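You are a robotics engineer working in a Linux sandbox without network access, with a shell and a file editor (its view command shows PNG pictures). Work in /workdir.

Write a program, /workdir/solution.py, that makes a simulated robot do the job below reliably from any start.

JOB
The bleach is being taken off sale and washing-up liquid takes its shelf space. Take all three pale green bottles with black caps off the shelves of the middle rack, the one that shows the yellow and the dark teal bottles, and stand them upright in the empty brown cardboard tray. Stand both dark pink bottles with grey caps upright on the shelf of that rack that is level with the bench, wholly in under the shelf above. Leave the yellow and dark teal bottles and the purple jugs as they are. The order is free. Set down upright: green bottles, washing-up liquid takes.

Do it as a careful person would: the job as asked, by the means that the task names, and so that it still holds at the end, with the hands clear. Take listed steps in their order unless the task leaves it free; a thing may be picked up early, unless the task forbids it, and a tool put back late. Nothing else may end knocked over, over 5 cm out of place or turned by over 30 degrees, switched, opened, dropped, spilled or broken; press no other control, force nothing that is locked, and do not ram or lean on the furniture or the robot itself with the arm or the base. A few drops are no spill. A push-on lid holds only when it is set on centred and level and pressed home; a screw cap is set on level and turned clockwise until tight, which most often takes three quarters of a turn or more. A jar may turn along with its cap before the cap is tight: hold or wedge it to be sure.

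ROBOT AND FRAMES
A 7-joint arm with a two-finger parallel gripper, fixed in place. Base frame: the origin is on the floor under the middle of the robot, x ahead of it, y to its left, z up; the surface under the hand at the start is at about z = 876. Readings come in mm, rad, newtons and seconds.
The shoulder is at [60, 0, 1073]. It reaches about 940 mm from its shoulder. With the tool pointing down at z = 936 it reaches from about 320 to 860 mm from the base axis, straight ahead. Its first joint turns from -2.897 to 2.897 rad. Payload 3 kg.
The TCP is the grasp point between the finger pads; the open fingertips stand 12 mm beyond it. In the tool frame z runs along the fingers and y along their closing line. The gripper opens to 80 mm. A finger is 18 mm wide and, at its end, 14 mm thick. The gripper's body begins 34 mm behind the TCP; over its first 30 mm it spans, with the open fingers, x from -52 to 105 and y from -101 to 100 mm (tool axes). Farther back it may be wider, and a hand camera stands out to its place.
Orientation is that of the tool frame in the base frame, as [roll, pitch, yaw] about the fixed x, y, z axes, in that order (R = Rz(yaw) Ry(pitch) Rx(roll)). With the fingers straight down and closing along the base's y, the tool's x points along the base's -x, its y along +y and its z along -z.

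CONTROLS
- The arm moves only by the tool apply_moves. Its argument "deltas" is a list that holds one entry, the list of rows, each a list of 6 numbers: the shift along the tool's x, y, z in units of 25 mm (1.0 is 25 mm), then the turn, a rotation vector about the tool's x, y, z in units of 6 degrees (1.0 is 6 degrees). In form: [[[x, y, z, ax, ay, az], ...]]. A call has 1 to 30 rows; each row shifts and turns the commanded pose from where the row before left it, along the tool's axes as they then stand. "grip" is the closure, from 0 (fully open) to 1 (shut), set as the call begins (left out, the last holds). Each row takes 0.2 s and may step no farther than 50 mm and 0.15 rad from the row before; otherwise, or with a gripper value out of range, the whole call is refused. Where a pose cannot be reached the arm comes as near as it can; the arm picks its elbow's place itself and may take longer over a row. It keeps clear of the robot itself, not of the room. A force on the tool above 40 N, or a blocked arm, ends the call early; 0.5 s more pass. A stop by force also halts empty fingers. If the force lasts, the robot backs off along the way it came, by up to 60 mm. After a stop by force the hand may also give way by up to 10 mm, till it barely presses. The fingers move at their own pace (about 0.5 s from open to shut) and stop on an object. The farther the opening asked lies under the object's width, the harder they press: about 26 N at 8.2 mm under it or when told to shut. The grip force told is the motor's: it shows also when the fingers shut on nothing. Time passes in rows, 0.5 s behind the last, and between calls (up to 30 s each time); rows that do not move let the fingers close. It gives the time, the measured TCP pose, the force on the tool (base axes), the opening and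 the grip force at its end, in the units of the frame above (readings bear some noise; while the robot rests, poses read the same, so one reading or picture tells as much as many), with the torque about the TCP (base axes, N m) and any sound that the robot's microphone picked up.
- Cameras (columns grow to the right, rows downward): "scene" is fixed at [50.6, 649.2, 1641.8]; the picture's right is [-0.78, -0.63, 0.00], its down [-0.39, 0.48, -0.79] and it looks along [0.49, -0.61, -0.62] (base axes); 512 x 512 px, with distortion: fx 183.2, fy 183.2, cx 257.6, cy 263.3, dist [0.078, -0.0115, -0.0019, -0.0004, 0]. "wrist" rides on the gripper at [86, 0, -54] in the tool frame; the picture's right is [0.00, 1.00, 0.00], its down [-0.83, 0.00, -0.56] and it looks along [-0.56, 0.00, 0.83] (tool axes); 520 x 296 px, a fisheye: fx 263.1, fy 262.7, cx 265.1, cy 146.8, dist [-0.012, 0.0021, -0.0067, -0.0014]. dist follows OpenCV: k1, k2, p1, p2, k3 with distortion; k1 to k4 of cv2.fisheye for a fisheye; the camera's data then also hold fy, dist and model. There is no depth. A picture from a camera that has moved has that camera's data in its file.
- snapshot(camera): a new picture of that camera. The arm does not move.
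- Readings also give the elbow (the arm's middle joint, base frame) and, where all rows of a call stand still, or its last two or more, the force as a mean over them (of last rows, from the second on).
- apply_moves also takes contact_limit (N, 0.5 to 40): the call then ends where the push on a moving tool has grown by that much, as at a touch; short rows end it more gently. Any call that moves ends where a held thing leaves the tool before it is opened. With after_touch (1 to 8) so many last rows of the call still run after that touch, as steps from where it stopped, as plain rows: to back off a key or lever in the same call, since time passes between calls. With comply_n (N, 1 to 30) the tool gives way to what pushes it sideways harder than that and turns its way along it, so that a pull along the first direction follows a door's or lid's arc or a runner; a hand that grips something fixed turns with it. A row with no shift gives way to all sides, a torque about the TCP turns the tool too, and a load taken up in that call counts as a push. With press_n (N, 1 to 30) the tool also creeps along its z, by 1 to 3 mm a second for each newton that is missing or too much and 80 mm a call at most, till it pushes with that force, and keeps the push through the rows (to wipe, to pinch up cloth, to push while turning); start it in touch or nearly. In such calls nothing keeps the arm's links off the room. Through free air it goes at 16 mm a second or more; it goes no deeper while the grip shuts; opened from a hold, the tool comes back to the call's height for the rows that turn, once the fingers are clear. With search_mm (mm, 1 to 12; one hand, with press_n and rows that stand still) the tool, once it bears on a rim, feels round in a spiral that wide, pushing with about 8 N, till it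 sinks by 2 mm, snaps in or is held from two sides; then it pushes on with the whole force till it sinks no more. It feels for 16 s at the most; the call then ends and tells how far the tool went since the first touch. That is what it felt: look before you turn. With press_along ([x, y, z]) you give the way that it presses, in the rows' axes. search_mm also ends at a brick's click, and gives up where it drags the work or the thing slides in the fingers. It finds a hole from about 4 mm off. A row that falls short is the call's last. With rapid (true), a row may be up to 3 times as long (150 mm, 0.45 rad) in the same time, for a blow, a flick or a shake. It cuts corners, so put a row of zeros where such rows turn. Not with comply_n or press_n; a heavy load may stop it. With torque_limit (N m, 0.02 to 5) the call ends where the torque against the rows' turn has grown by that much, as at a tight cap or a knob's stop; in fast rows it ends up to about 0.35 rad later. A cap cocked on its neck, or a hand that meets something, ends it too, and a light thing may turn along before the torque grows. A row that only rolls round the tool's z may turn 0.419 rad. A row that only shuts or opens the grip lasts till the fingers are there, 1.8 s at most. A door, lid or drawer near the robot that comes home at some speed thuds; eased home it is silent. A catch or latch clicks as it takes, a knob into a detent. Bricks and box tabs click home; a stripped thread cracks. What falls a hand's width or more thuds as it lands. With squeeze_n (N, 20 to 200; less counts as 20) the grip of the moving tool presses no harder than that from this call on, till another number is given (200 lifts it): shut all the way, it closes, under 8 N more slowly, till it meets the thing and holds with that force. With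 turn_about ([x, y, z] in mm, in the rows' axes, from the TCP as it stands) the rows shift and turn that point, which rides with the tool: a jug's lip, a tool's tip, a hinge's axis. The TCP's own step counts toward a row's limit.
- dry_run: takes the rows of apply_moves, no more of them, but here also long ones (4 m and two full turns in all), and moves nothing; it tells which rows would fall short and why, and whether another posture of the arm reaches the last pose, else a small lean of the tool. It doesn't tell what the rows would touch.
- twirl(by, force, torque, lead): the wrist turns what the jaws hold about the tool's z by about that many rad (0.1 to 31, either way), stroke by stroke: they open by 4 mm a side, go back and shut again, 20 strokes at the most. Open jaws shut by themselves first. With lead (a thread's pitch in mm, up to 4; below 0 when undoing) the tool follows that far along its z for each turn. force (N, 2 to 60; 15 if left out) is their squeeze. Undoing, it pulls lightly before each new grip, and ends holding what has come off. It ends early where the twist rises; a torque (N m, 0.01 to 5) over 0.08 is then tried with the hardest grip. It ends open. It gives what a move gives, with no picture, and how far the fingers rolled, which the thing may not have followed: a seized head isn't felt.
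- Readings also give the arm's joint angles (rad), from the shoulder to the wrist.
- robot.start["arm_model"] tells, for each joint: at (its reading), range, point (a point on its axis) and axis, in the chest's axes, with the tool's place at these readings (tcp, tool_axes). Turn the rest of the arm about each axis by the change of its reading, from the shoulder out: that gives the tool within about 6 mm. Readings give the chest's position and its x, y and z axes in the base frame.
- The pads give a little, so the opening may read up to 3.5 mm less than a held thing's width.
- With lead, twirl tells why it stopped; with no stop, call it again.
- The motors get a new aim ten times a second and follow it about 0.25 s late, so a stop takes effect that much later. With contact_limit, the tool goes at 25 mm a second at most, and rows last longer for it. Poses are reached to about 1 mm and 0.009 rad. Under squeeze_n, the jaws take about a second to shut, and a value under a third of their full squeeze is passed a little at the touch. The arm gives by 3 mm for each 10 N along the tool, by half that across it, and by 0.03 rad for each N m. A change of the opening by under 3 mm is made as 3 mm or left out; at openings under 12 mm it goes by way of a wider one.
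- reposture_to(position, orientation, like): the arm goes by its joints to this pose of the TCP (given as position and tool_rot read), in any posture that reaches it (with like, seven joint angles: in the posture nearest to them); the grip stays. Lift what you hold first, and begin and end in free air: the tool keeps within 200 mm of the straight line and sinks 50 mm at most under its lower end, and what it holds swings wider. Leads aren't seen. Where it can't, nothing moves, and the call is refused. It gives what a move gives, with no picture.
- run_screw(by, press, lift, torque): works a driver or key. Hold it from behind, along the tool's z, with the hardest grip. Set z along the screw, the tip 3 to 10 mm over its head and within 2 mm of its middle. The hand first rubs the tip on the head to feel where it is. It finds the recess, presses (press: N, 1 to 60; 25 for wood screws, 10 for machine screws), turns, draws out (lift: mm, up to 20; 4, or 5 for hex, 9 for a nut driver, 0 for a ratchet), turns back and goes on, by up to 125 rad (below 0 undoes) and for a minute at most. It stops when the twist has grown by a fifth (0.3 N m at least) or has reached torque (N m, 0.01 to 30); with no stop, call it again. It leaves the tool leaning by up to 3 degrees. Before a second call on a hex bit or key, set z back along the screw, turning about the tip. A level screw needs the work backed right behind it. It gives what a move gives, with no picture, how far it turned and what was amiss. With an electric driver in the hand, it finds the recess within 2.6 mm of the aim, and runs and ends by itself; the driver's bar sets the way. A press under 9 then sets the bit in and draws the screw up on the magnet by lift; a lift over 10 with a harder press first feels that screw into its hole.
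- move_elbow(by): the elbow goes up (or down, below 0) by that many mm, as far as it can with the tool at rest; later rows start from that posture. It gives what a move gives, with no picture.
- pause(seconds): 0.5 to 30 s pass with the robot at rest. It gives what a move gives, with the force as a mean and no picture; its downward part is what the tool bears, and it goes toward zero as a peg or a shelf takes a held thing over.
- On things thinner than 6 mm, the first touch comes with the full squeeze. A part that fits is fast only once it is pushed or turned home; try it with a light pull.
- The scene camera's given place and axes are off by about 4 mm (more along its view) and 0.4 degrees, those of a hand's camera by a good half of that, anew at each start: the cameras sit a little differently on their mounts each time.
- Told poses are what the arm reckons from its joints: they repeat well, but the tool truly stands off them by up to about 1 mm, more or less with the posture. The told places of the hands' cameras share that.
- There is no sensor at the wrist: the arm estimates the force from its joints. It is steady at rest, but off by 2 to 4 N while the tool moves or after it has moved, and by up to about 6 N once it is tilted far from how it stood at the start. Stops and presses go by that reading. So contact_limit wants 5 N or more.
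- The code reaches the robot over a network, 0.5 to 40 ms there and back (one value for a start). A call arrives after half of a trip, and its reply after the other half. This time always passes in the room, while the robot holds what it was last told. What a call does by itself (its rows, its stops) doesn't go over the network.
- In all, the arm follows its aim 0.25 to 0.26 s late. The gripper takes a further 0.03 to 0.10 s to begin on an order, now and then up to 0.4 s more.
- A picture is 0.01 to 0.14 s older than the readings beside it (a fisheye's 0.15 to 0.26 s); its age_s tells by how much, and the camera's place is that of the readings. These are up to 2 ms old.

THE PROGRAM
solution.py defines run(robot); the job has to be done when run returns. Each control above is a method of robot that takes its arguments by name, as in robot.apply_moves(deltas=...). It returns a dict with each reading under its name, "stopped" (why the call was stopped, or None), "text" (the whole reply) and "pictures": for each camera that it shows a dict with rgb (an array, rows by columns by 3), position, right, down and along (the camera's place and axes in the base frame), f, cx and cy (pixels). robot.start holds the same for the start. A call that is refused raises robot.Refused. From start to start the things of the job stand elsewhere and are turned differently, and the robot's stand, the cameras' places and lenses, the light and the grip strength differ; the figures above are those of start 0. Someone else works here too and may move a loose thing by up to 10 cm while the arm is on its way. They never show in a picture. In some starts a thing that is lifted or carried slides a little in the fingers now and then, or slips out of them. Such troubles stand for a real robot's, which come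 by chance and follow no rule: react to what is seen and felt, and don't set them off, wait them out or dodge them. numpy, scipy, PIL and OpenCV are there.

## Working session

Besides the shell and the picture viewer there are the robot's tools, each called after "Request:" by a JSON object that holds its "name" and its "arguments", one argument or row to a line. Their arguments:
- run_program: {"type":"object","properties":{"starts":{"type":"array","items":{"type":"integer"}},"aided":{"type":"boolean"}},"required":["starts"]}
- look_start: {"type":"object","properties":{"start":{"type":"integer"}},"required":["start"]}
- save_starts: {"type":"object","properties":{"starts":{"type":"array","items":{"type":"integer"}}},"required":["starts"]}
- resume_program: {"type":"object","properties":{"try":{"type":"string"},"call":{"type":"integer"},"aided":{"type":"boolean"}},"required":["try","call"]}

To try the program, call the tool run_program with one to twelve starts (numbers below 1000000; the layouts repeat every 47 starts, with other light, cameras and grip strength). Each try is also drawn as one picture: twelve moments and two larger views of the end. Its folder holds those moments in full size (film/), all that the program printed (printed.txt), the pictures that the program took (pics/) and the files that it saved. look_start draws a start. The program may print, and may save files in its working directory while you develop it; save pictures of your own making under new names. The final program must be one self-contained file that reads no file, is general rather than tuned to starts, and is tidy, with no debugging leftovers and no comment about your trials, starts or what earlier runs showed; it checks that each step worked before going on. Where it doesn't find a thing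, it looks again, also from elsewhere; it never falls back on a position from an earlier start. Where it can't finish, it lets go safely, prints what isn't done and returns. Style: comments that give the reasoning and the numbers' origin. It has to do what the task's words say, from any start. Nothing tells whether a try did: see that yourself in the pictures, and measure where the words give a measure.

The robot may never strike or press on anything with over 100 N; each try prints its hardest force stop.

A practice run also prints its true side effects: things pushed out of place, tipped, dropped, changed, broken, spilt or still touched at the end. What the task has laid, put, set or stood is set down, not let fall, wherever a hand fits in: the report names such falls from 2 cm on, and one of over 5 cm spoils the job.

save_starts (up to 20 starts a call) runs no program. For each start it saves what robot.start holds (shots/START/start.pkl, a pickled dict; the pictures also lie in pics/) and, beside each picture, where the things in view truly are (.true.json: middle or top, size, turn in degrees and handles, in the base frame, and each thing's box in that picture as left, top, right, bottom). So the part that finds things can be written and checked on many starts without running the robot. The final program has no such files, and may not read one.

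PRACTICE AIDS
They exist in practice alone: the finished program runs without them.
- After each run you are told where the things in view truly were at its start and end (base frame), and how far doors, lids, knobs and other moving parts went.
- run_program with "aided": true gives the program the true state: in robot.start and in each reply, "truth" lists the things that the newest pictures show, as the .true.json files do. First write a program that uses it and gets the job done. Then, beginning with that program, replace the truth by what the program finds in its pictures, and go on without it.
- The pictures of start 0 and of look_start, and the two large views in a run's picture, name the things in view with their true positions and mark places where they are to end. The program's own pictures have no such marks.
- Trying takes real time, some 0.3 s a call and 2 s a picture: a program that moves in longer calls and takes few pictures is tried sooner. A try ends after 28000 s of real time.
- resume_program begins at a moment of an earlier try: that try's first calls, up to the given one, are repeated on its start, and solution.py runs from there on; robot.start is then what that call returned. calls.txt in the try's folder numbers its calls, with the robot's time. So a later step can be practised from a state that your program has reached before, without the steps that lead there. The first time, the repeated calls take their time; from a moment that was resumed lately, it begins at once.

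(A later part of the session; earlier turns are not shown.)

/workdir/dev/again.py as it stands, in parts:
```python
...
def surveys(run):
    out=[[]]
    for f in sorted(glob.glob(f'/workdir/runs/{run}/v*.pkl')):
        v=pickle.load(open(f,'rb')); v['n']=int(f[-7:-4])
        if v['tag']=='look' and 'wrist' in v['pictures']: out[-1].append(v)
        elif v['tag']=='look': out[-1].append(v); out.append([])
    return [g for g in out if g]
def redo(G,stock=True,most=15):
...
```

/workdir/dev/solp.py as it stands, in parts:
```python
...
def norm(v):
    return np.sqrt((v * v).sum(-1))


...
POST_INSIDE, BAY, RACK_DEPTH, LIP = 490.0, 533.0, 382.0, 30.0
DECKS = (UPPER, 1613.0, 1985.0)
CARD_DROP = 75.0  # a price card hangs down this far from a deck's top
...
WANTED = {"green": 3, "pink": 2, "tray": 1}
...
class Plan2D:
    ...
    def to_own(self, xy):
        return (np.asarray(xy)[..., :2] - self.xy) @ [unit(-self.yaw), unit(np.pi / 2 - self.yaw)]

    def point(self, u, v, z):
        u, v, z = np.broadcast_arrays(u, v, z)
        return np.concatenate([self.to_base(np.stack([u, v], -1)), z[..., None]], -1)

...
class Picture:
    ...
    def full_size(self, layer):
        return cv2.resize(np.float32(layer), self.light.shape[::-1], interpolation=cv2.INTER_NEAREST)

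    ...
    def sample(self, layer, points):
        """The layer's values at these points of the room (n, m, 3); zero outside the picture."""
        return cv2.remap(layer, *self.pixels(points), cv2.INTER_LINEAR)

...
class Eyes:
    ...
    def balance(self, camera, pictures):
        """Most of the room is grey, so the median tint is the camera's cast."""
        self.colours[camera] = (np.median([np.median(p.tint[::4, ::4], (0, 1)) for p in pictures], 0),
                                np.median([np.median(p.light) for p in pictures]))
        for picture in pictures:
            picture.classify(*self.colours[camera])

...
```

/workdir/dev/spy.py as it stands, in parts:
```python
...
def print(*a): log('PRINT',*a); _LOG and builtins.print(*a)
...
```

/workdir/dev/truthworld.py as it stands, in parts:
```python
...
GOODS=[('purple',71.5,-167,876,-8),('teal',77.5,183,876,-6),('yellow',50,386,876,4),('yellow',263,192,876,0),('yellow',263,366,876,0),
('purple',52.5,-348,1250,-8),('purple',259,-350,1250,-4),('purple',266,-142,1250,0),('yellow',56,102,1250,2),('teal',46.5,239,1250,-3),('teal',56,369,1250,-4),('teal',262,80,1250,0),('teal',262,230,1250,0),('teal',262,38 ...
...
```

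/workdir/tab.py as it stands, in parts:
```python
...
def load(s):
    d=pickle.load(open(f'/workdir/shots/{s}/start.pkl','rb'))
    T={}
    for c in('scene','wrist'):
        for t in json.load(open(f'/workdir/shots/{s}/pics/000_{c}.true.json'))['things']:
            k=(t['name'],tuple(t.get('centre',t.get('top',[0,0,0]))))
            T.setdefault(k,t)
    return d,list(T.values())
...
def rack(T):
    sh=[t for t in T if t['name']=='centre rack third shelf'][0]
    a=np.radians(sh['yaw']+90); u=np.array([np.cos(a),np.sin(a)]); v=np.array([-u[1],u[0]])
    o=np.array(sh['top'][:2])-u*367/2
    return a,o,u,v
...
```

View /workdir/pics/t.png

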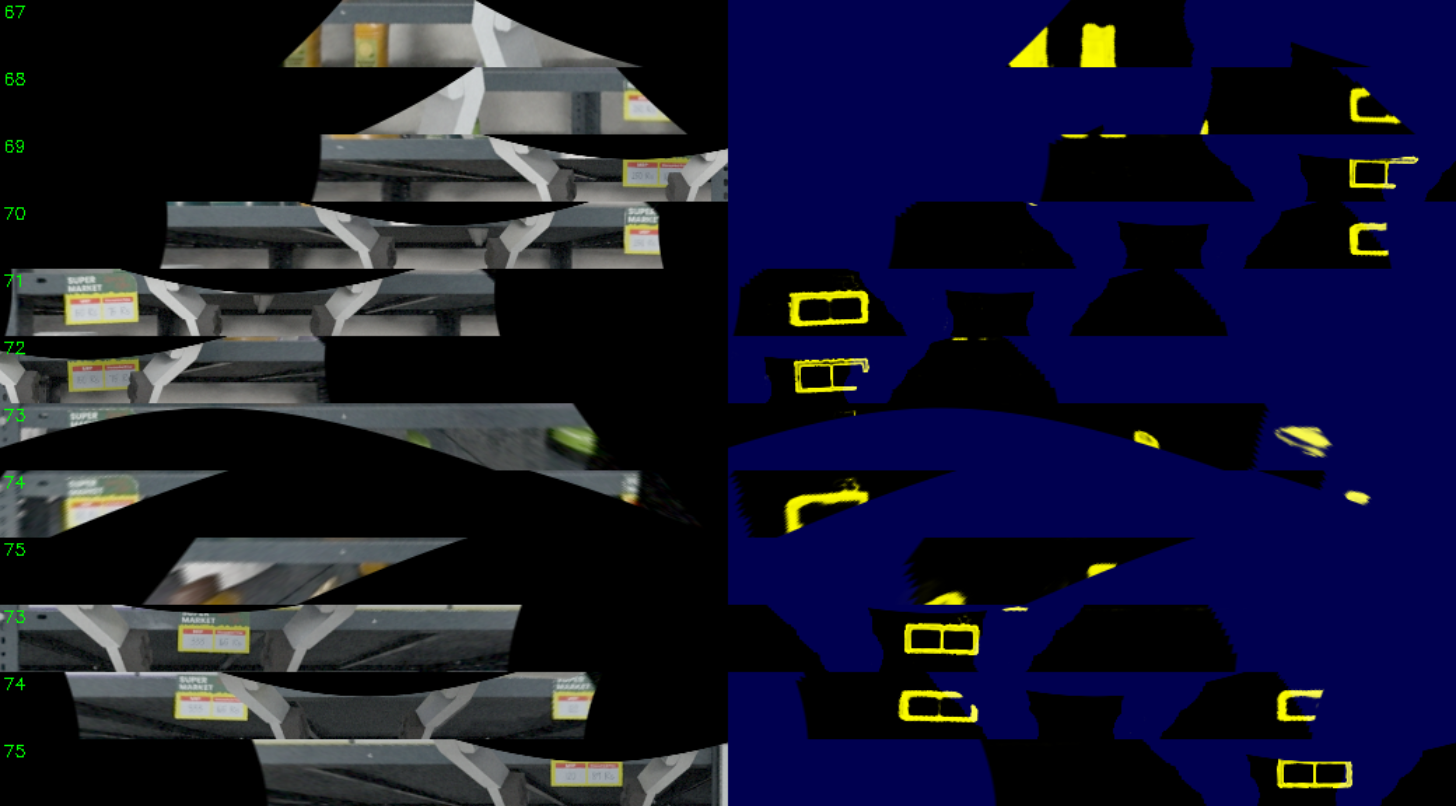

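```bash
cd /workdir/dev && cat > t51.py <<'E'
from again import *
from truthworld import GOODS
import collections
vv=np.arange(-POST_INSIDE, POST_INSIDE, 4)
out={}; miss=collections.Counter(); N=0
for r in sorted(glob.glob('/workdir/runs/02[2-9]*')+glob.glob('/workdir/runs/03*')):
    run=os.path.basename(r)
    if run.startswith('028'): continue
    res=[]
    for k,G in enumerate(surveys(run)):
        if 'scene' not in G[-1]['pictures']: continue
        e,sc,T=redo(G,stock=False,most=40); e.balance('wrist',e.pictures)
        V=[]
        for deck in DECKS[:2]:
            pts=sc.rack.point(-1,vv[:,None],deck-np.arange(CARD_DROP-25,CARD_DROP+4,2))
            V.append([(p.sample(p.full_size(p.open),pts).min(1)>.5)*np.sign(p.sample(np.float32(p.shares['yellow']),pts).max(1)-.5) for p in e.pictures])
        res.append(np.array(V))
        th=[(kk,sc.rack.to_own(xy),z) for kk,xy,z,_ in G[-1]['things'] if kk not in WANTED]; N+=1
        for g in GOODS:
            if not any(kk==g[0] and z==g[3] and norm(uv-g[1:3])<25 for kk,uv,z in th): miss[g[:4],k>0]+=1; g[1]<100 and print('front miss',run,k,g,[(kk,uv.round().tolist()) for kk,uv,z in th if z==g[3] and norm(uv-g[1:3])<90])
        for kk,uv,z in th:
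            if not any(z==g[3] and norm(uv-g[1:3])<45 for g in GOODS): print('phantom',run,k,kk,uv.round(),z)
    out[run]=res
pickle.dump(out,open('/tmp/votes.pkl','wb')); print(N,*sorted(miss.items()),sep='\n')
E
OMP_NUM_THREADS=1 timeout 570 python3 t51.py
```

```text
phantom 022_start55 0 teal [303. 256.] 1250.0
phantom 022_start59 1 teal [299. 258.] 1250.0
phantom 022_start64 0 teal [307. 251.] 1250.0
phantom 022_start64 1 purple [ 296. -380.] 1250.0
phantom 022_start64 1 teal [305. 257.] 1250.0
phantom 022_start64 2 teal [300. 256.] 1250.0
phantom 022_start67 1 purple [ 303. -387.] 1250.0
phantom 022_start67 1 teal [308. 256.] 1250.0
phantom 022_start67 2 teal [302. 255.] 1250.0
phantom 022_start67 3 teal [303. 256.] 1250.0
phantom 022_start70 0 teal [304. 260.] 1250.0
phantom 022_start70 1 teal [301. 259.] 1250.0
phantom 022_start71 0 teal [304. 256.] 1250.0
phantom 022_start71 1 teal [300. 260.] 1250.0
phantom 022_start71 2 teal [300. 260.] 1250.0
phantom 022_start71 3 teal [300. 261.] 1250.0
phantom 022_start71 4 teal [298. 260.] 1250.0
phantom 022_start71 5 teal [299. 259.] 1250.0
phantom 025_start36 0 teal [301. 261.] 1250.0
phantom 025_start59 2 teal [301. 260.] 1250.0
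phantom 025_start62 1 teal [303. 255.] 1250.0
phantom 025_start66 0 teal [303. 256.] 1250.0
phantom 025_start68 1 teal [302. 254.] 1250.0
phantom 026_start36 0 teal [298. 258.] 1250.0
phantom 026_start36 1 teal [299. 259.] 1250.0
phantom 026_start36 3 teal [300. 257.] 1250.0
phantom 026_start66 0 teal [303. 254.] 1250.0
phantom 026_start66 1 purple [ 303. -392.] 1250.0
phantom 027_start25 1 teal [306. 254.] 1250.0
phantom 027_start29 0 teal [303. 258.] 1250.0
phantom 027_start32 0 teal [301. 259.] 1250.0
phantom 027_start32 1 teal [299. 256.] 1250.0
phantom 027_start35 0 teal [300. 258.] 1250.0
phantom 027_start59 4 teal [303. 260.] 1250.0
phantom 027_start59 5 teal [301. 259.] 1250.0
phantom 027_start59 7 teal [302. 260.] 1250.0
phantom 029_start0 0 teal [303. 258.] 1250.0
phantom 029_start0 1 purple [ 296. -384.] 1250.0
phantom 029_start0 1 teal [301. 257.] 1250.0
phantom 029_start0 2 teal [306. 260.] 1250.0
phantom 029_start2 1 purple [ 295. -378.] 1250.0
phantom 029_start2 1 teal [303. 249.] 1250.0
phantom 029_start23 0 teal [304. 260.] 1250.0
phantom 029_start23 1 teal [299. 259.] 1250.0
phantom 029_start23 2 teal [300. 259.] 1250.0
phantom 029_start59 2 teal [307. 261.] 1250.0
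phantom 029_start8 1 purple [ 298. -381.] 1250.0
phantom 029_start8 2 teal [306. 262.] 1250.0
phantom 030_start63 0 teal [303. 255.] 1250.0
phantom 030_start63 1 teal [298. 258.] 1250.0
phantom 030_start63 2 teal [301. 260.] 1250.0
phantom 030_start78 1 purple [ 299. -378.] 1250.0
phantom 031_start104 0 teal [301. 257.] 1250.0
phantom 031_start104 1 teal [303. 259.] 1250.0
phantom 031_start105 0 teal [299. 259.] 1250.0
phantom 031_start105 1 teal [303. 259.] 1250.0
phantom 031_start109 1 teal [303. 255.] 1250.0
phantom 031_start113 0 teal [303. 255.] 1250.0
phantom 031_start114 0 teal [308. 263.] 1250.0
phantom 031_start114 1 teal [301. 259.] 1250.0
phantom 031_start114 2 purple [ 295. -380.] 1250.0
phantom 031_start114 2 teal [303. 260.] 1250.0
phantom 031_start95 0 teal [214. 401.] 1250.0
phantom 031_start99 0 teal [302. 256.] 1250.0
phantom 031_start99 1 teal [300. 257.] 1250.0
143
((('purple', 259, -350, 1250), False), 3)
((('purple', 259, -350, 1250), True), 20)
((('purple', 266, -142, 1250), False), 1)
((('teal', 262, 80, 1250), False), 4)
((('teal', 262, 80, 1250), True), 2)
((('teal', 262, 230, 1250), False), 52)
((('teal', 262, 230, 1250), True), 90)
((('teal', 262, 380, 1250), False), 52)
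((('teal', 262, 380, 1250), True), 91)
((('yellow', 263, 366, 876), False), 4)
((('yellow', 263, 366, 876), True), 12)
```

```bash
cd /workdir/dev && cat > t52.py <<'E'
import pickle,numpy as np,collections
from scipy import ndimage
out=pickle.load(open('/tmp/votes.pkl','rb')); v=np.arange(-490,490,4)
T=[(-470,-368,0),(322,426,0),(-368,-266,1),(165,267,1)]
for name,acc,test in (('old',0,lambda x:x>0),('acc',1,lambda x:x>0),('acc>=',1,lambda x:x>=0)):
    c=collections.Counter(); ph=[]; ext=[]
    for run,res in out.items():
        tot=0
        for k,V in enumerate(res):
            tot=V.sum(1)+acc*tot; cs=[]
            for d in (0,1):
                runs=ndimage.find_objects(ndimage.label(ndimage.binary_closing(test(tot[d]),np.ones(7)))[0])
                cs+=[(int(v[r][0]-3),int(v[r][-1]+3),d) for r in runs if len(v[r])>12]
            o=[]
            for a,b,d in T:
                m=[x for x in cs if x[2]==d and x[0]<b and x[1]>a]
                o.append('MISS' if not m else 'ok' if min(x[0] for x in m)<a+6 and max(x[1] for x in m)>b-6 and len(m)==1 else 'part')
                if m and (a-m[0][0]>22 or m[-1][1]-b>22): ext.append((run,k,m))
                if name=='acc>=' and o[-1]!='ok': print(run,k,m)
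            c[tuple(o)]+=1
            ph+=[(run,k,x) for x in cs if not any(x[2]==d and x[0]<b and x[1]>a for a,b,d in T)]
    print(name,dict(c),'\n phantoms',len(ph),ph[:12],'\n long',len(ext),ext[:12])
E
python3 t52.py
```

```text
old {('ok', 'ok', 'ok', 'ok'): 68, ('part', 'ok', 'part', 'ok'): 7, ('ok', 'ok', 'part', 'ok'): 40, ('ok', 'ok', 'ok', 'part'): 16, ('ok', 'ok', 'part', 'part'): 7, ('part', 'ok', 'part', 'part'): 1, ('ok', 'MISS', 'ok', 'ok'): 1, ('MISS', 'ok', 'part', 'part'): 2, ('ok', 'part', 'part', 'ok'): 1} 
 phantoms 0 [] 
 long 3 [('029_start6', 0, [(295, 425, 0)]), ('030_start54', 0, [(279, 425, 0)]), ('030_start56', 0, [(295, 425, 0)])]
acc {('ok', 'ok', 'ok', 'ok'): 115, ('ok', 'ok', 'ok', 'part'): 14, ('ok', 'ok', 'part', 'ok'): 12, ('ok', 'MISS', 'ok', 'ok'): 1, ('ok', 'part', 'part', 'ok'): 1} 
 phantoms 0 [] 
 long 11 [('029_start6', 0, [(295, 425, 0)]), ('029_start6', 1, [(295, 429, 0)]), ('029_start6', 2, [(295, 429, 0)]), ('029_start6', 3, [(295, 429, 0)]), ('029_start6', 4, [(295, 429, 0)]), ('030_start54', 0, [(279, 425, 0)]), ('030_start54', 1, [(275, 425, 0)]), ('030_start54', 2, [(279, 425, 0)]), ('030_start56', 0, [(295, 425, 0)]), ('030_start56', 1, [(295, 425, 0)]), ('030_start56', 2, [(295, 429, 0)])]
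acc>= {('ok', 'ok', 'ok', 'ok'): 143} 
 phantoms 18 [('022_start61', 0, (-465, -407, 1)), ('025_start68', 0, (-213, -159, 0)), ('025_start68', 1, (-213, -159, 0)), ('025_start68', 2, (-213, -159, 0)), ('025_start68', 3, (-213, -159, 0)), ('027_start31', 0, (-161, -107, 1)), ('027_start34', 0, (-161, -103, 1)), ('030_start78', 0, (-161, -103, 1)), ('031_start107', 0, (387, 477, 1)), ('031_start107', 1, (387, 461, 1)), ('031_start109', 0, (-469, -407, 1)), ('031_start109', 1, (-469, -407, 1))] 
 long 107 [('022_start59', 0, [(-473, -259, 1)]), ('022_start59', 1, [(-445, -259, 1)]), ('022_start64', 0, [(135, 273, 1)]), ('022_start65', 0, [(271, 433, 0)]), ('022_start66', 0, [(255, 433, 0)]), ('022_start67', 0, [(-397, -259, 1)]), ('022_start67', 0, [(127, 277, 1)]), ('022_start67', 1, [(-397, -263, 1)]), ('022_start67', 1, [(127, 277, 1)]), ('022_start68', 0, [(-449, -263, 1)]), ('022_start68', 1, [(-425, -263, 1)]), ('022_start70', 0, [(-473, -263, 1)])]
```

```bash
cd /workdir/dev && cat >> t52.py <<'E'
print('lower', [(r[4:],k,m) for r,k,m in ext if m[0][2]==0 and k==0], [p for p in ph if p[2][2]==0])
V=out['025_start68'][0][0]; m=(v>-225)&(v<-150); print(V[:,m].astype(int))
E
python3 t52.py | tail -17
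```

```text
 long 107 [('022_start59', 0, [(-473, -259, 1)]), ('022_start59', 1, [(-445, -259, 1)]), ('022_start64', 0, [(135, 273, 1)]), ('022_start65', 0, [(271, 433, 0)]), ('022_start66', 0, [(255, 433, 0)]), ('022_start67', 0, [(-397, -259, 1)]), ('022_start67', 0, [(127, 277, 1)]), ('022_start67', 1, [(-397, -263, 1)]), ('022_start67', 1, [(127, 277, 1)]), ('022_start68', 0, [(-449, -263, 1)]), ('022_start68', 1, [(-425, -263, 1)]), ('022_start70', 0, [(-473, -263, 1)])]
lower [('start65', 0, [(271, 433, 0)]), ('start66', 0, [(255, 433, 0)]), ('start66', 0, [(259, 429, 0)]), ('start66', 0, [(255, 429, 0)]), ('start6', 0, [(287, 425, 0)]), ('start54', 0, [(275, 425, 0)]), ('start56', 0, [(287, 425, 0)])] [('025_start68', 0, (-213, -159, 0)), ('025_start68', 1, (-213, -159, 0)), ('025_start68', 2, (-213, -159, 0)), ('025_start68', 3, (-213, -159, 0))]
[[-1 -1  1  1  1  1  1  1  1 -1 -1 -1 -1 -1 -1 -1 -1 -1]
 [ 0  0  0  0  0  0  0  0  0  0  0  0  0  0  0  0  0  0]
 [ 1  1 -1 -1 -1 -1 -1  0  0  0  0  0  0  0  0  0  0  0]
 [-1 -1 -1  1  1  1  1  1  1  1  0  0  0  0  0  0  0  0]
 [ 0  0  0  0  0  0  0  0 -1 -1  1  1  1  1  1  1 -1 -1]
 [-1 -1 -1 -1 -1 -1 -1 -1 -1 -1 -1 -1  1  1  1  1  1  1]
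 [ 1  1  1  1 -1 -1 -1 -1 -1 -1 -1 -1 -1 -1 -1 -1 -1 -1]
 [ 0  0  0  0  0  0  0  0  0  0  0  0  0  0  0  0  0  0]
 [ 0  0  0  0  0  0  0  0  0  0  0  0  0  0  0  0  0  0]
 [ 0  0  0  0  0  0  0  0  0  0  0  0  0  0  0  0  0 -1]
 [ 0  0  0  0  0  0  0  0  0  0  0  0  0  0  0  0  0  0]
 [ 0  0  0  0  0  0  0  0  0  0  0  0  0  0  0  0  0  0]
 [ 0  0  0  0  0  0  0  0  0  0  0  0  0  0  0  0  0  0]
 [ 0  0  0  0  0  0  0  0  0  0  0  0  0  0  0  0  0  0]
 [ 0  0  0  0  0  0  0  0  0  0  0  0  0  0  0  0  0  0]]
```

```bash
cd /workdir && wc -l src/*.py && cat src/d2_things.py
```

```text
  137 src/a_arm.py
  252 src/b_world.py
  238 src/c_plan.py
  206 src/d1_picture.py
  177 src/d2_things.py
  106 src/d3_eyes.py
  129 src/e_hand.py
  435 src/f_job.py
 1680 total
# ------------------------------------------------------------------ finding things
# The coloured part of each kind, foot to neck: height, half depth, half width, shift to the left, and how much
# a wrong colour counts there (little on a pale label). Then how square the section is (2 is round).
OUTLINES = {
    "green": ([(0, 30, 30, 0, 1), (8, 35, 35, 0, 1), (18, 35, 35, 0, 1), (22, 35, 35, 0, -1), (76, 35, 35, 0, -1),
               (80, 35, 35, 0, 1), (90, 35, 35, 0, 1), (100, 33, 33, 0, 1), (110, 30, 30, 0, 1),
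               (122, 32.5, 32.5, 0, 1), (140, 34, 34, 0, 1), (155, 32, 32, 0, 1), (165, 28.5, 28.5, 0, 1),
               (175, 23.5, 23.5, 0, 1), (185, 16, 16, 0, 1)], 2),
    "pink": ([(0, 31, 31, 0, 1), (6, 34, 34, 0, 1), (22, 34, 34, 0, 1), (26, 34, 34, 0, 0.1), (108, 34, 34, 0, 0.1),
              (122, 34, 34, 0, 1), (140, 31, 31, 0, 1), (160, 24, 24, 0, 1), (180, 17, 17, 0, 1),
              (190, 14.5, 14.5, 0, 0.5), (197, 14.5, 14.5, 0, 0.5)], 2),
    "purple": ([(0, 26, 55, 0, 1), (8, 29, 58.5, 0, 1), (22, 29, 58.5, 0, 1), (28, 29, 58.5, 0, 0.2),
                (162, 29, 58.5, 0, 0.2), (170, 29, 58.5, 0, 1), (185, 29, 58.5, 0, 1), (200, 28, 54, 0, 1),
                (212, 25, 44, 2, 1), (222, 17, 22, 5, 1)], 3.5),
    "yellow": ([(0, 21, 35, 0, 1), (8, 23, 37.5, 0, 1), (195, 23, 37.5, 0, 1), (208, 18, 20, 0, 1)], 3.5),
    "teal": ([(0, 23, 44, 0, 1), (10, 25, 47, 0, 0.4), (115, 25, 47, 0, 0.4), (135, 24, 37, 9, 0.4),
              (164, 18, 19, 21, 0.4)], 3.5),
    "tray": ([(0, 150, 100, 0, 1), (60, 150, 100, 0, 1), (60, 1, 1, 0, 1)], 100),
}


@functools.lru_cache(None)
def skin(kind, spacing):
    """A kind's surface in patches of about this size: their middles, their outward areas and their weights."""
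    rows, power = np.array(OUTLINES[kind][0], float), OUTLINES[kind][1]
    along = np.r_[0, np.cumsum(norm(np.diff(rows[:, [0, 2]], axis=0)))]
    at = np.linspace(0, along[-1], int(along[-1] / spacing) + 2)
    if kind == "tray":  # its rim is a sharp edge
        at = np.union1d(at, along)
    z, a, b, left, weight = (np.interp(at, along, column)[:, None] for column in rows.T)
    c, s = unit(np.linspace(0, 2 * np.pi, 8 * int(0.4 * (a + b).max() / spacing + 1) + 1))
    out = (np.abs(c) ** power + np.abs(s) ** power) ** (-1 / power)
    mesh = np.stack([a * c * out, b * s * out + left, z + 0 * c], -1)
    # A point anywhere in each patch, as their middles would leave the outline loose by half a patch.
    up, on = np.random.default_rng(0).random((2, len(at) - 1, len(c) - 1, 1))
    rings = up * mesh[1:, 1:] + (1 - up) * mesh[:-1, 1:], up * mesh[1:, :-1] + (1 - up) * mesh[:-1, :-1]
    middles = on * rings[0] + (1 - on) * rings[1]
    areas = np.cross(mesh[1:, 1:] - mesh[:-1, :-1], mesh[1:, :-1] - mesh[:-1, 1:]) / 2
    return middles.reshape(-1, 3), areas.reshape(-1, 3), ((weight[1:] + weight[:-1]) / 2 + 0 * c[1:]).ravel()


class Evidence:
    """What some pictures say for and against a thing of one kind at any place, given all else that is known."""

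    def __init__(self, scene, pictures, kind, *without):
        self.kind, self.layers, self.facing = kind, [], scene.rack.yaw
        others = [thing for thing in scene.things if thing not in without]
        for picture in pictures:
            # Pixels that belong to a thing of the same kind say nothing for one more; hidden ones say nothing at all.
            taken = picture.depth([s for thing in others if thing.kind == kind for s in thing.solids()]) < FAR
            depth = picture.depth(scene.screens() + [s for thing in others for s in thing.solids()]) * picture.open
            share = np.float32(picture.shares[kind])
            layer = np.dstack([share * picture.full_size(~taken), 1 - share, picture.full_size(depth)])
            self.layers.append((picture, layer))

    def weigh(self, poses, z, spacing):
        """For each pose (x, y, yaw), the pixels of its outline that have the kind's colour and that have not."""
        middles, areas, weights = skin(self.kind, spacing)
        turns = Rot.from_euler("z", poses[:, 2:]).as_matrix().transpose(0, 2, 1)
        points = np.float32(middles @ turns + np.c_[poses[:, :2], np.full(len(poses), z)][:, None])
        areas, pro, con = np.float32(areas @ turns), 0, 0
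        for picture, layer in self.layers:
            back = np.float32(picture.position) - points
            distance = np.sqrt(np.einsum("nmk,nmk->nm", back, back))
            seen = picture.sample(layer, points)
            size = (np.maximum(np.einsum("nmk,nmk->nm", back, areas), 0) * picture.lens["f"] ** 2 / distance ** 3
                    * (seen[..., 2] > distance - 10))
            pro = pro + (size * seen[..., 0]) @ (weights >= 0)
            con = con + (size * seen[..., 1]) @ np.maximum(weights, 0) + (size * seen[..., 0]) @ np.maximum(-weights, 0)
        return pro, con

    def score(self, poses, z, spacing):
        batches = np.array_split(poses, len(poses) * len(skin(self.kind, spacing)[0]) // 100000 + 1)
        return np.concatenate([np.subtract(*self.weigh(batch, z, spacing)) for batch in batches])

    def fit(self, pose, z):
        """The best pose near this one, the pixels that speak for it and their share of all that were seen."""
        fine = 8.0 if self.kind == "tray" else 5.0
        if self.kind in GRIP_HEIGHT:
            place = climb(lambda xy: self.score(np.c_[xy, 0 * xy[:, 0]], z, fine), pose[:2], [8, 8], 5)[0]
            pose = np.r_[place, 0]
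        else:
            # The turn of other goods hardly shows in their outlines; they are stood facing the front, give or take.
            liking = 0 if self.kind == "tray" else 0.4 * self.weigh(pose[None], z, 8.0)[0]
            pose = climb(lambda poses: self.score(poses, z, 8.0) - liking * (poses[:, 2] - self.facing) ** 2, pose,
                         [8, 8, 0.08], 4)[0]
        (pro,), (con,) = self.weigh(pose[None], z, fine)
        return pose, pro, pro / (pro + con + 1)


def search_things(scene, pictures, kind, spots, z, most):
    """Add up to so many things of this kind that stand at height z near some of the spots (a grid of x, y).
    Returns how many were added."""
    yaws = np.radians(np.arange(0, 180, 15)) if kind == "tray" else [scene.rack.yaw]
    poses = np.concatenate([np.dstack([spots, np.full(spots.shape[:2], yaw)])[:, :, None] for yaw in yaws], 2)
    evidence = Evidence(scene, pictures, kind)
    rough = evidence.score(poses.reshape(-1, 3), z, 45.0 if kind == "tray" else 26.0).reshape(poses.shape[:3])
    added = 0
    for peak in peaks(rough, 5)[:12]:
        if added >= most or rough[peak] <= 0:
            break
        if evidence.score(poses[peak][None], z, 13.0)[0] > 0:
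            pose, pixels, share = evidence.fit(poses[peak], z)
            rivals = [other for other in scene.things if other.z == z and "tray" not in (kind, other.kind)]
            if share > 0.6 and pixels > 300 and all(norm(other.xy - pose[:2]) > 45 for other in rivals):
                scene.things.append(Thing(kind, pose[:2], z, pose[2]))
                evidence, added = Evidence(scene, pictures, kind), added + 1
    return added


def find_things(scene, pictures, kinds):
    """Things in front are found first; with them known, those that they half hide stand out in the next round."""
    def grid(u0, u1, v0, v1, step):
        return scene.rack.to_base(np.stack(np.meshgrid(np.arange(u0, u1, step), np.arange(v0, v1, step)), -1))

    shelf = grid(25, RACK_DEPTH - 25, 25 - POST_INSIDE, POST_INSIDE - 25, 15)
    level = grid(BENCH_FRONT, RACK_DEPTH - 25, BENCH_END, 900, 15)
    places = [("tray", grid(BENCH_FRONT + 60, -60, -680, 800, 35), BENCH), ("pink", level, BENCH)]
    places += [(kind, shelf, z) for kind in ("teal", "yellow", "purple") for z in (BENCH, UPPER)]
    places += [("green", level, BENCH), ("green", shelf, UPPER)]
    scene.things = []
    for turn in range(3):
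        added = 0
        if turn == 1 and scene.tray:  # with bottles in it, the tray fits as well crosswise until they are known
            scene.things.remove(scene.tray)
        for kind, spots, z in places:
            most = WANTED.get(kind, 20) - len(scene.of_kind(kind))
            added += kind in kinds and most > 0 and search_things(scene, pictures, kind, spots, z, most)
        if not added:
            break
        for thing in scene.things:
            pose = Evidence(scene, pictures, thing.kind, thing).fit(thing.pose, thing.z)[0]
            thing.xy, thing.yaw = pose[:2], pose[2]


def find_cards(scene, pictures):
    """The price cards, by the yellow rim that hangs below a deck's lip in most pictures that show the place."""
    cards, v = [], np.arange(-POST_INSIDE, POST_INSIDE, 4)
    for deck in DECKS[:2]:
        points = scene.rack.point(-1, v[:, None], deck - np.arange(CARD_DROP - 25, CARD_DROP + 4, 2))
        votes = 0
        for picture in pictures:
            seen = picture.sample(picture.full_size(picture.open), points).min(1) > 0.5
            votes = votes + seen * np.sign(picture.sample(np.float32(picture.shares["yellow"]), points).max(1) - 0.5)
        runs = ndimage.find_objects(ndimage.label(ndimage.binary_closing(votes > 0, np.ones(7)))[0])
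        cards += [(v[run][0] - 3, v[run][-1] + 3, deck) for run in runs if len(v[run]) > 12]
    return cards


def find_clutter(scene, pictures):
    """Boxes round whatever else lies on the bench: the space through which no picture shows the bare, dark top."""
    rack, known = scene.rack, scene.screens() + [s for thing in scene.things for s in thing.solids()]
    u, v, z = np.mgrid[BENCH_FRONT + 20:-5:10, -600:601:10, BENCH + 14:BENCH + 320:10]
    points = rack.point(u, v, z).reshape(-1, z.shape[2], 3)
    free = busy = False
    for picture in pictures:
        top = picture.sample(picture.light, points[:, :1])
        if (top > 1).sum() > 200:
            bare = np.float32(picture.shares["grey"]) * (picture.light < np.median(top[top > 1]) + 0.3)
            depth = picture.full_size(picture.depth(known) * picture.open)
            seen = picture.sample(np.dstack([cv2.erode(bare, np.ones((5, 5))), bare, depth]), points)
            free = free | (seen[..., 0] > 0.5) & (seen[..., 2] > norm(points - picture.position))
            busy = busy | (seen[..., 1] < 0.5) & (seen[..., 2] > FAR - 1)
    height = 10 * np.cumprod(busy & ~free, 1).sum(1).reshape(u.shape[:2])
    patches = ndimage.label(ndimage.binary_opening(height > 0, np.ones((4, 4))))[0]
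    clutter = []
    for n, part in enumerate(ndimage.find_objects(patches)):
        own = height[patches == n + 1]  # seen from above, a low thing's middle looks higher than it is
        top = 320 if np.median(own) > 80 else max(np.median(own), 40)
        sides = u[part].min() - 5, u[part].max() + 5, v[part].min() - 5, v[part].max() + 5
        clutter.append(rack.box(*sides, BENCH, BENCH + top))
    # Clear things do not show this way, so the back of the bench beside the rack is kept out of as far as can be.
    for side in (-1, 1):
        places = [rack.to_own(thing.xy) for thing in scene.of_kind("pink")]
        edge = max([610] + [side * v + 55 for u, v in places if u > -230])
        clutter.append(rack.box(-170, 0, side * edge, side * 1200, BENCH, BENCH + 300))
    return clutter
```

```bash
cd /workdir && cat src/d3_eyes.py
```

```text
# In one picture: the pixels that a thing must cover to be judged, and how much better (as a share of them) and how
# far away (mm) another place can seem through shade, gloss and the camera's own error.
# They are for a bottle in either camera, and for the tray and the other goods in the scene camera.
NOISE = {"wrist": (2000, 0.22, 12), "scene": (100, 0.35, 25), "tray": (500, 0.1, 12), "goods": (250, 0.35, 25)}


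class Eyes:
    """Takes the pictures and keeps the scene true to them."""

    def __init__(self, robot, arm, scene):
        self.robot, self.arm, self.scene = robot, arm, scene
        self.mounts = {"wrist": np.zeros((2, 3)), "scene": np.zeros((2, 3))}  # each camera's shift and turn
        self.colours = {}  # each camera's cast and usual brightness
        self.pictures = [self.develop(robot.start, "wrist")]
        self.doubts, self.sure = [], False  # sure: nothing has cast doubt on the last survey

    def develop(self, reply, camera):
        space = Space([], self.arm.width, self.arm.holding if camera == "scene" else None)
        centres, radii = space.centres(*frames(self.arm.q))[0], space.ball[:, 0] + norm(space.ball[:, 1:])
        in_view = (camera == "scene") | (space.link < 4) | (space.link == 7) & (space.local[:, 2] > -30)
        picture = Picture(reply["pictures"][camera], zip(centres[in_view], radii[in_view]))
        picture.remount(*self.mounts[camera])
        if camera in self.colours:
            picture.classify(*self.colours[camera])
        return picture

    def snap(self, camera):
        if camera == "wrist":
            self.arm.rest()  # its picture is up to 0.26 s older than the place that is told with it
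        return self.develop(self.robot.snapshot(camera=camera), camera)

    def look(self):
        self.pictures.append(self.snap("wrist"))

    def remount(self, shift, turn):
        self.mounts["wrist"] += [shift, turn]
        for picture in self.pictures:
            picture.remount(shift, turn)

    def balance(self, camera, pictures):
        """Most of the room is grey, so the median tint is the camera's cast."""
        self.colours[camera] = (np.median([np.median(p.tint[::4, ::4], (0, 1)) for p in pictures], 0),
                                np.median([np.median(p.light) for p in pictures]))
        for picture in pictures:
            picture.classify(*self.colours[camera])

    def find_rack(self):
        self.remount(mount_error(self.pictures) - self.mounts["wrist"][0], np.zeros(3))
        self.scene.rack = fit_rack(self.pictures)
        return self.scene.rack is not None

    def take_stock(self, kinds):
        """Find all things of these kinds afresh in the pictures that are kept."""
        scene, pictures = self.scene, self.pictures
        scene.rack, turn = refine_rack(pictures, scene.rack)
        self.remount(np.zeros(3), turn)
        self.balance("wrist", pictures)
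        scene.cards = find_cards(scene, pictures)
        find_things(scene, pictures, kinds)
        scene.clutter = find_clutter(scene, pictures)

    def align_on_tray(self):
        """Make the scene camera, whose told place is 10 mm or so off, agree with the wrist camera about the tray."""
        picture = self.snap("scene")
        self.balance("scene", [picture])
        for tray in self.scene.of_kind("tray"):
            pose, pixels, _ = Evidence(self.scene, [picture], "tray", tray).fit(tray.pose, tray.z)
            if pixels > 500 and norm(pose[:2] - tray.xy) < 25:
                self.mounts["scene"][0] += picture.axes[:, :2] @ (tray.xy - pose[:2])

    def look_for(self, evidence, thing):
        """Give the thing the place within 120 mm of its old one that fits well, if there is one."""
        poses = thing.pose + (np.indices((13, 13, 1)).reshape(3, -1).T - [6, 6, 0]) * 20
        pose, _, share = evidence.fit(poses[evidence.score(poses, thing.z, 13.0).argmax()], thing.z)
        if share > 0.6:
            if thing.kind != "tray":  # one picture can err, so the old place is kept out of till the next survey
                self.scene.clutter += thing.solids()
            thing.xy, thing.yaw = pose[:2], pose[2]

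    def watched(self, camera):
        """The bottles that are still to go. The scene camera also has a clear view of the tray and of the front row
        of goods, which the arm passes closely."""
        scene = self.scene
        return scene.pending() + [thing for thing in scene.things if camera == "scene"
                                  and thing.kind not in GRIP_HEIGHT and scene.rack.to_own(thing.xy)[0] < 150]

    def check(self, camera, things=None, held=None):
        """Whether a fresh picture agrees about these things, or about all that the camera watches. What it shows
        elsewhere is given that place, as well as one picture tells it. A doubt that a survey has dispelled is not
        raised again."""
        picture, agreed = self.snap(camera), True
        for thing in things or self.watched(camera):
            if thing is held or any(camera == by and norm(thing.xy - xy) < 8 for by, xy in self.doubts):
                continue
            least, gain, way = NOISE[camera] if thing.kind in GRIP_HEIGHT else NOISE.get(thing.kind, NOISE["goods"])
            evidence = Evidence(self.scene, [picture], thing.kind, thing, held)
            if np.sum(evidence.weigh(thing.pose[None], thing.z, 8.0)) < least:
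                continue
            pose, _, share = evidence.fit(thing.pose, thing.z)
            pro, con = evidence.weigh(np.array([thing.pose, pose]), thing.z, 2.5)
            if share < 0.3 or (np.diff(pro - con)[0] > gain * (pro + con)[0]
                               and norm((pose - thing.pose) * [1, 1, 100 * (thing.kind == "tray")]) > way):
                self.doubts.append((camera, thing.xy))
                self.look_for(evidence, thing)
                agreed = self.sure = False
        return agreed
```

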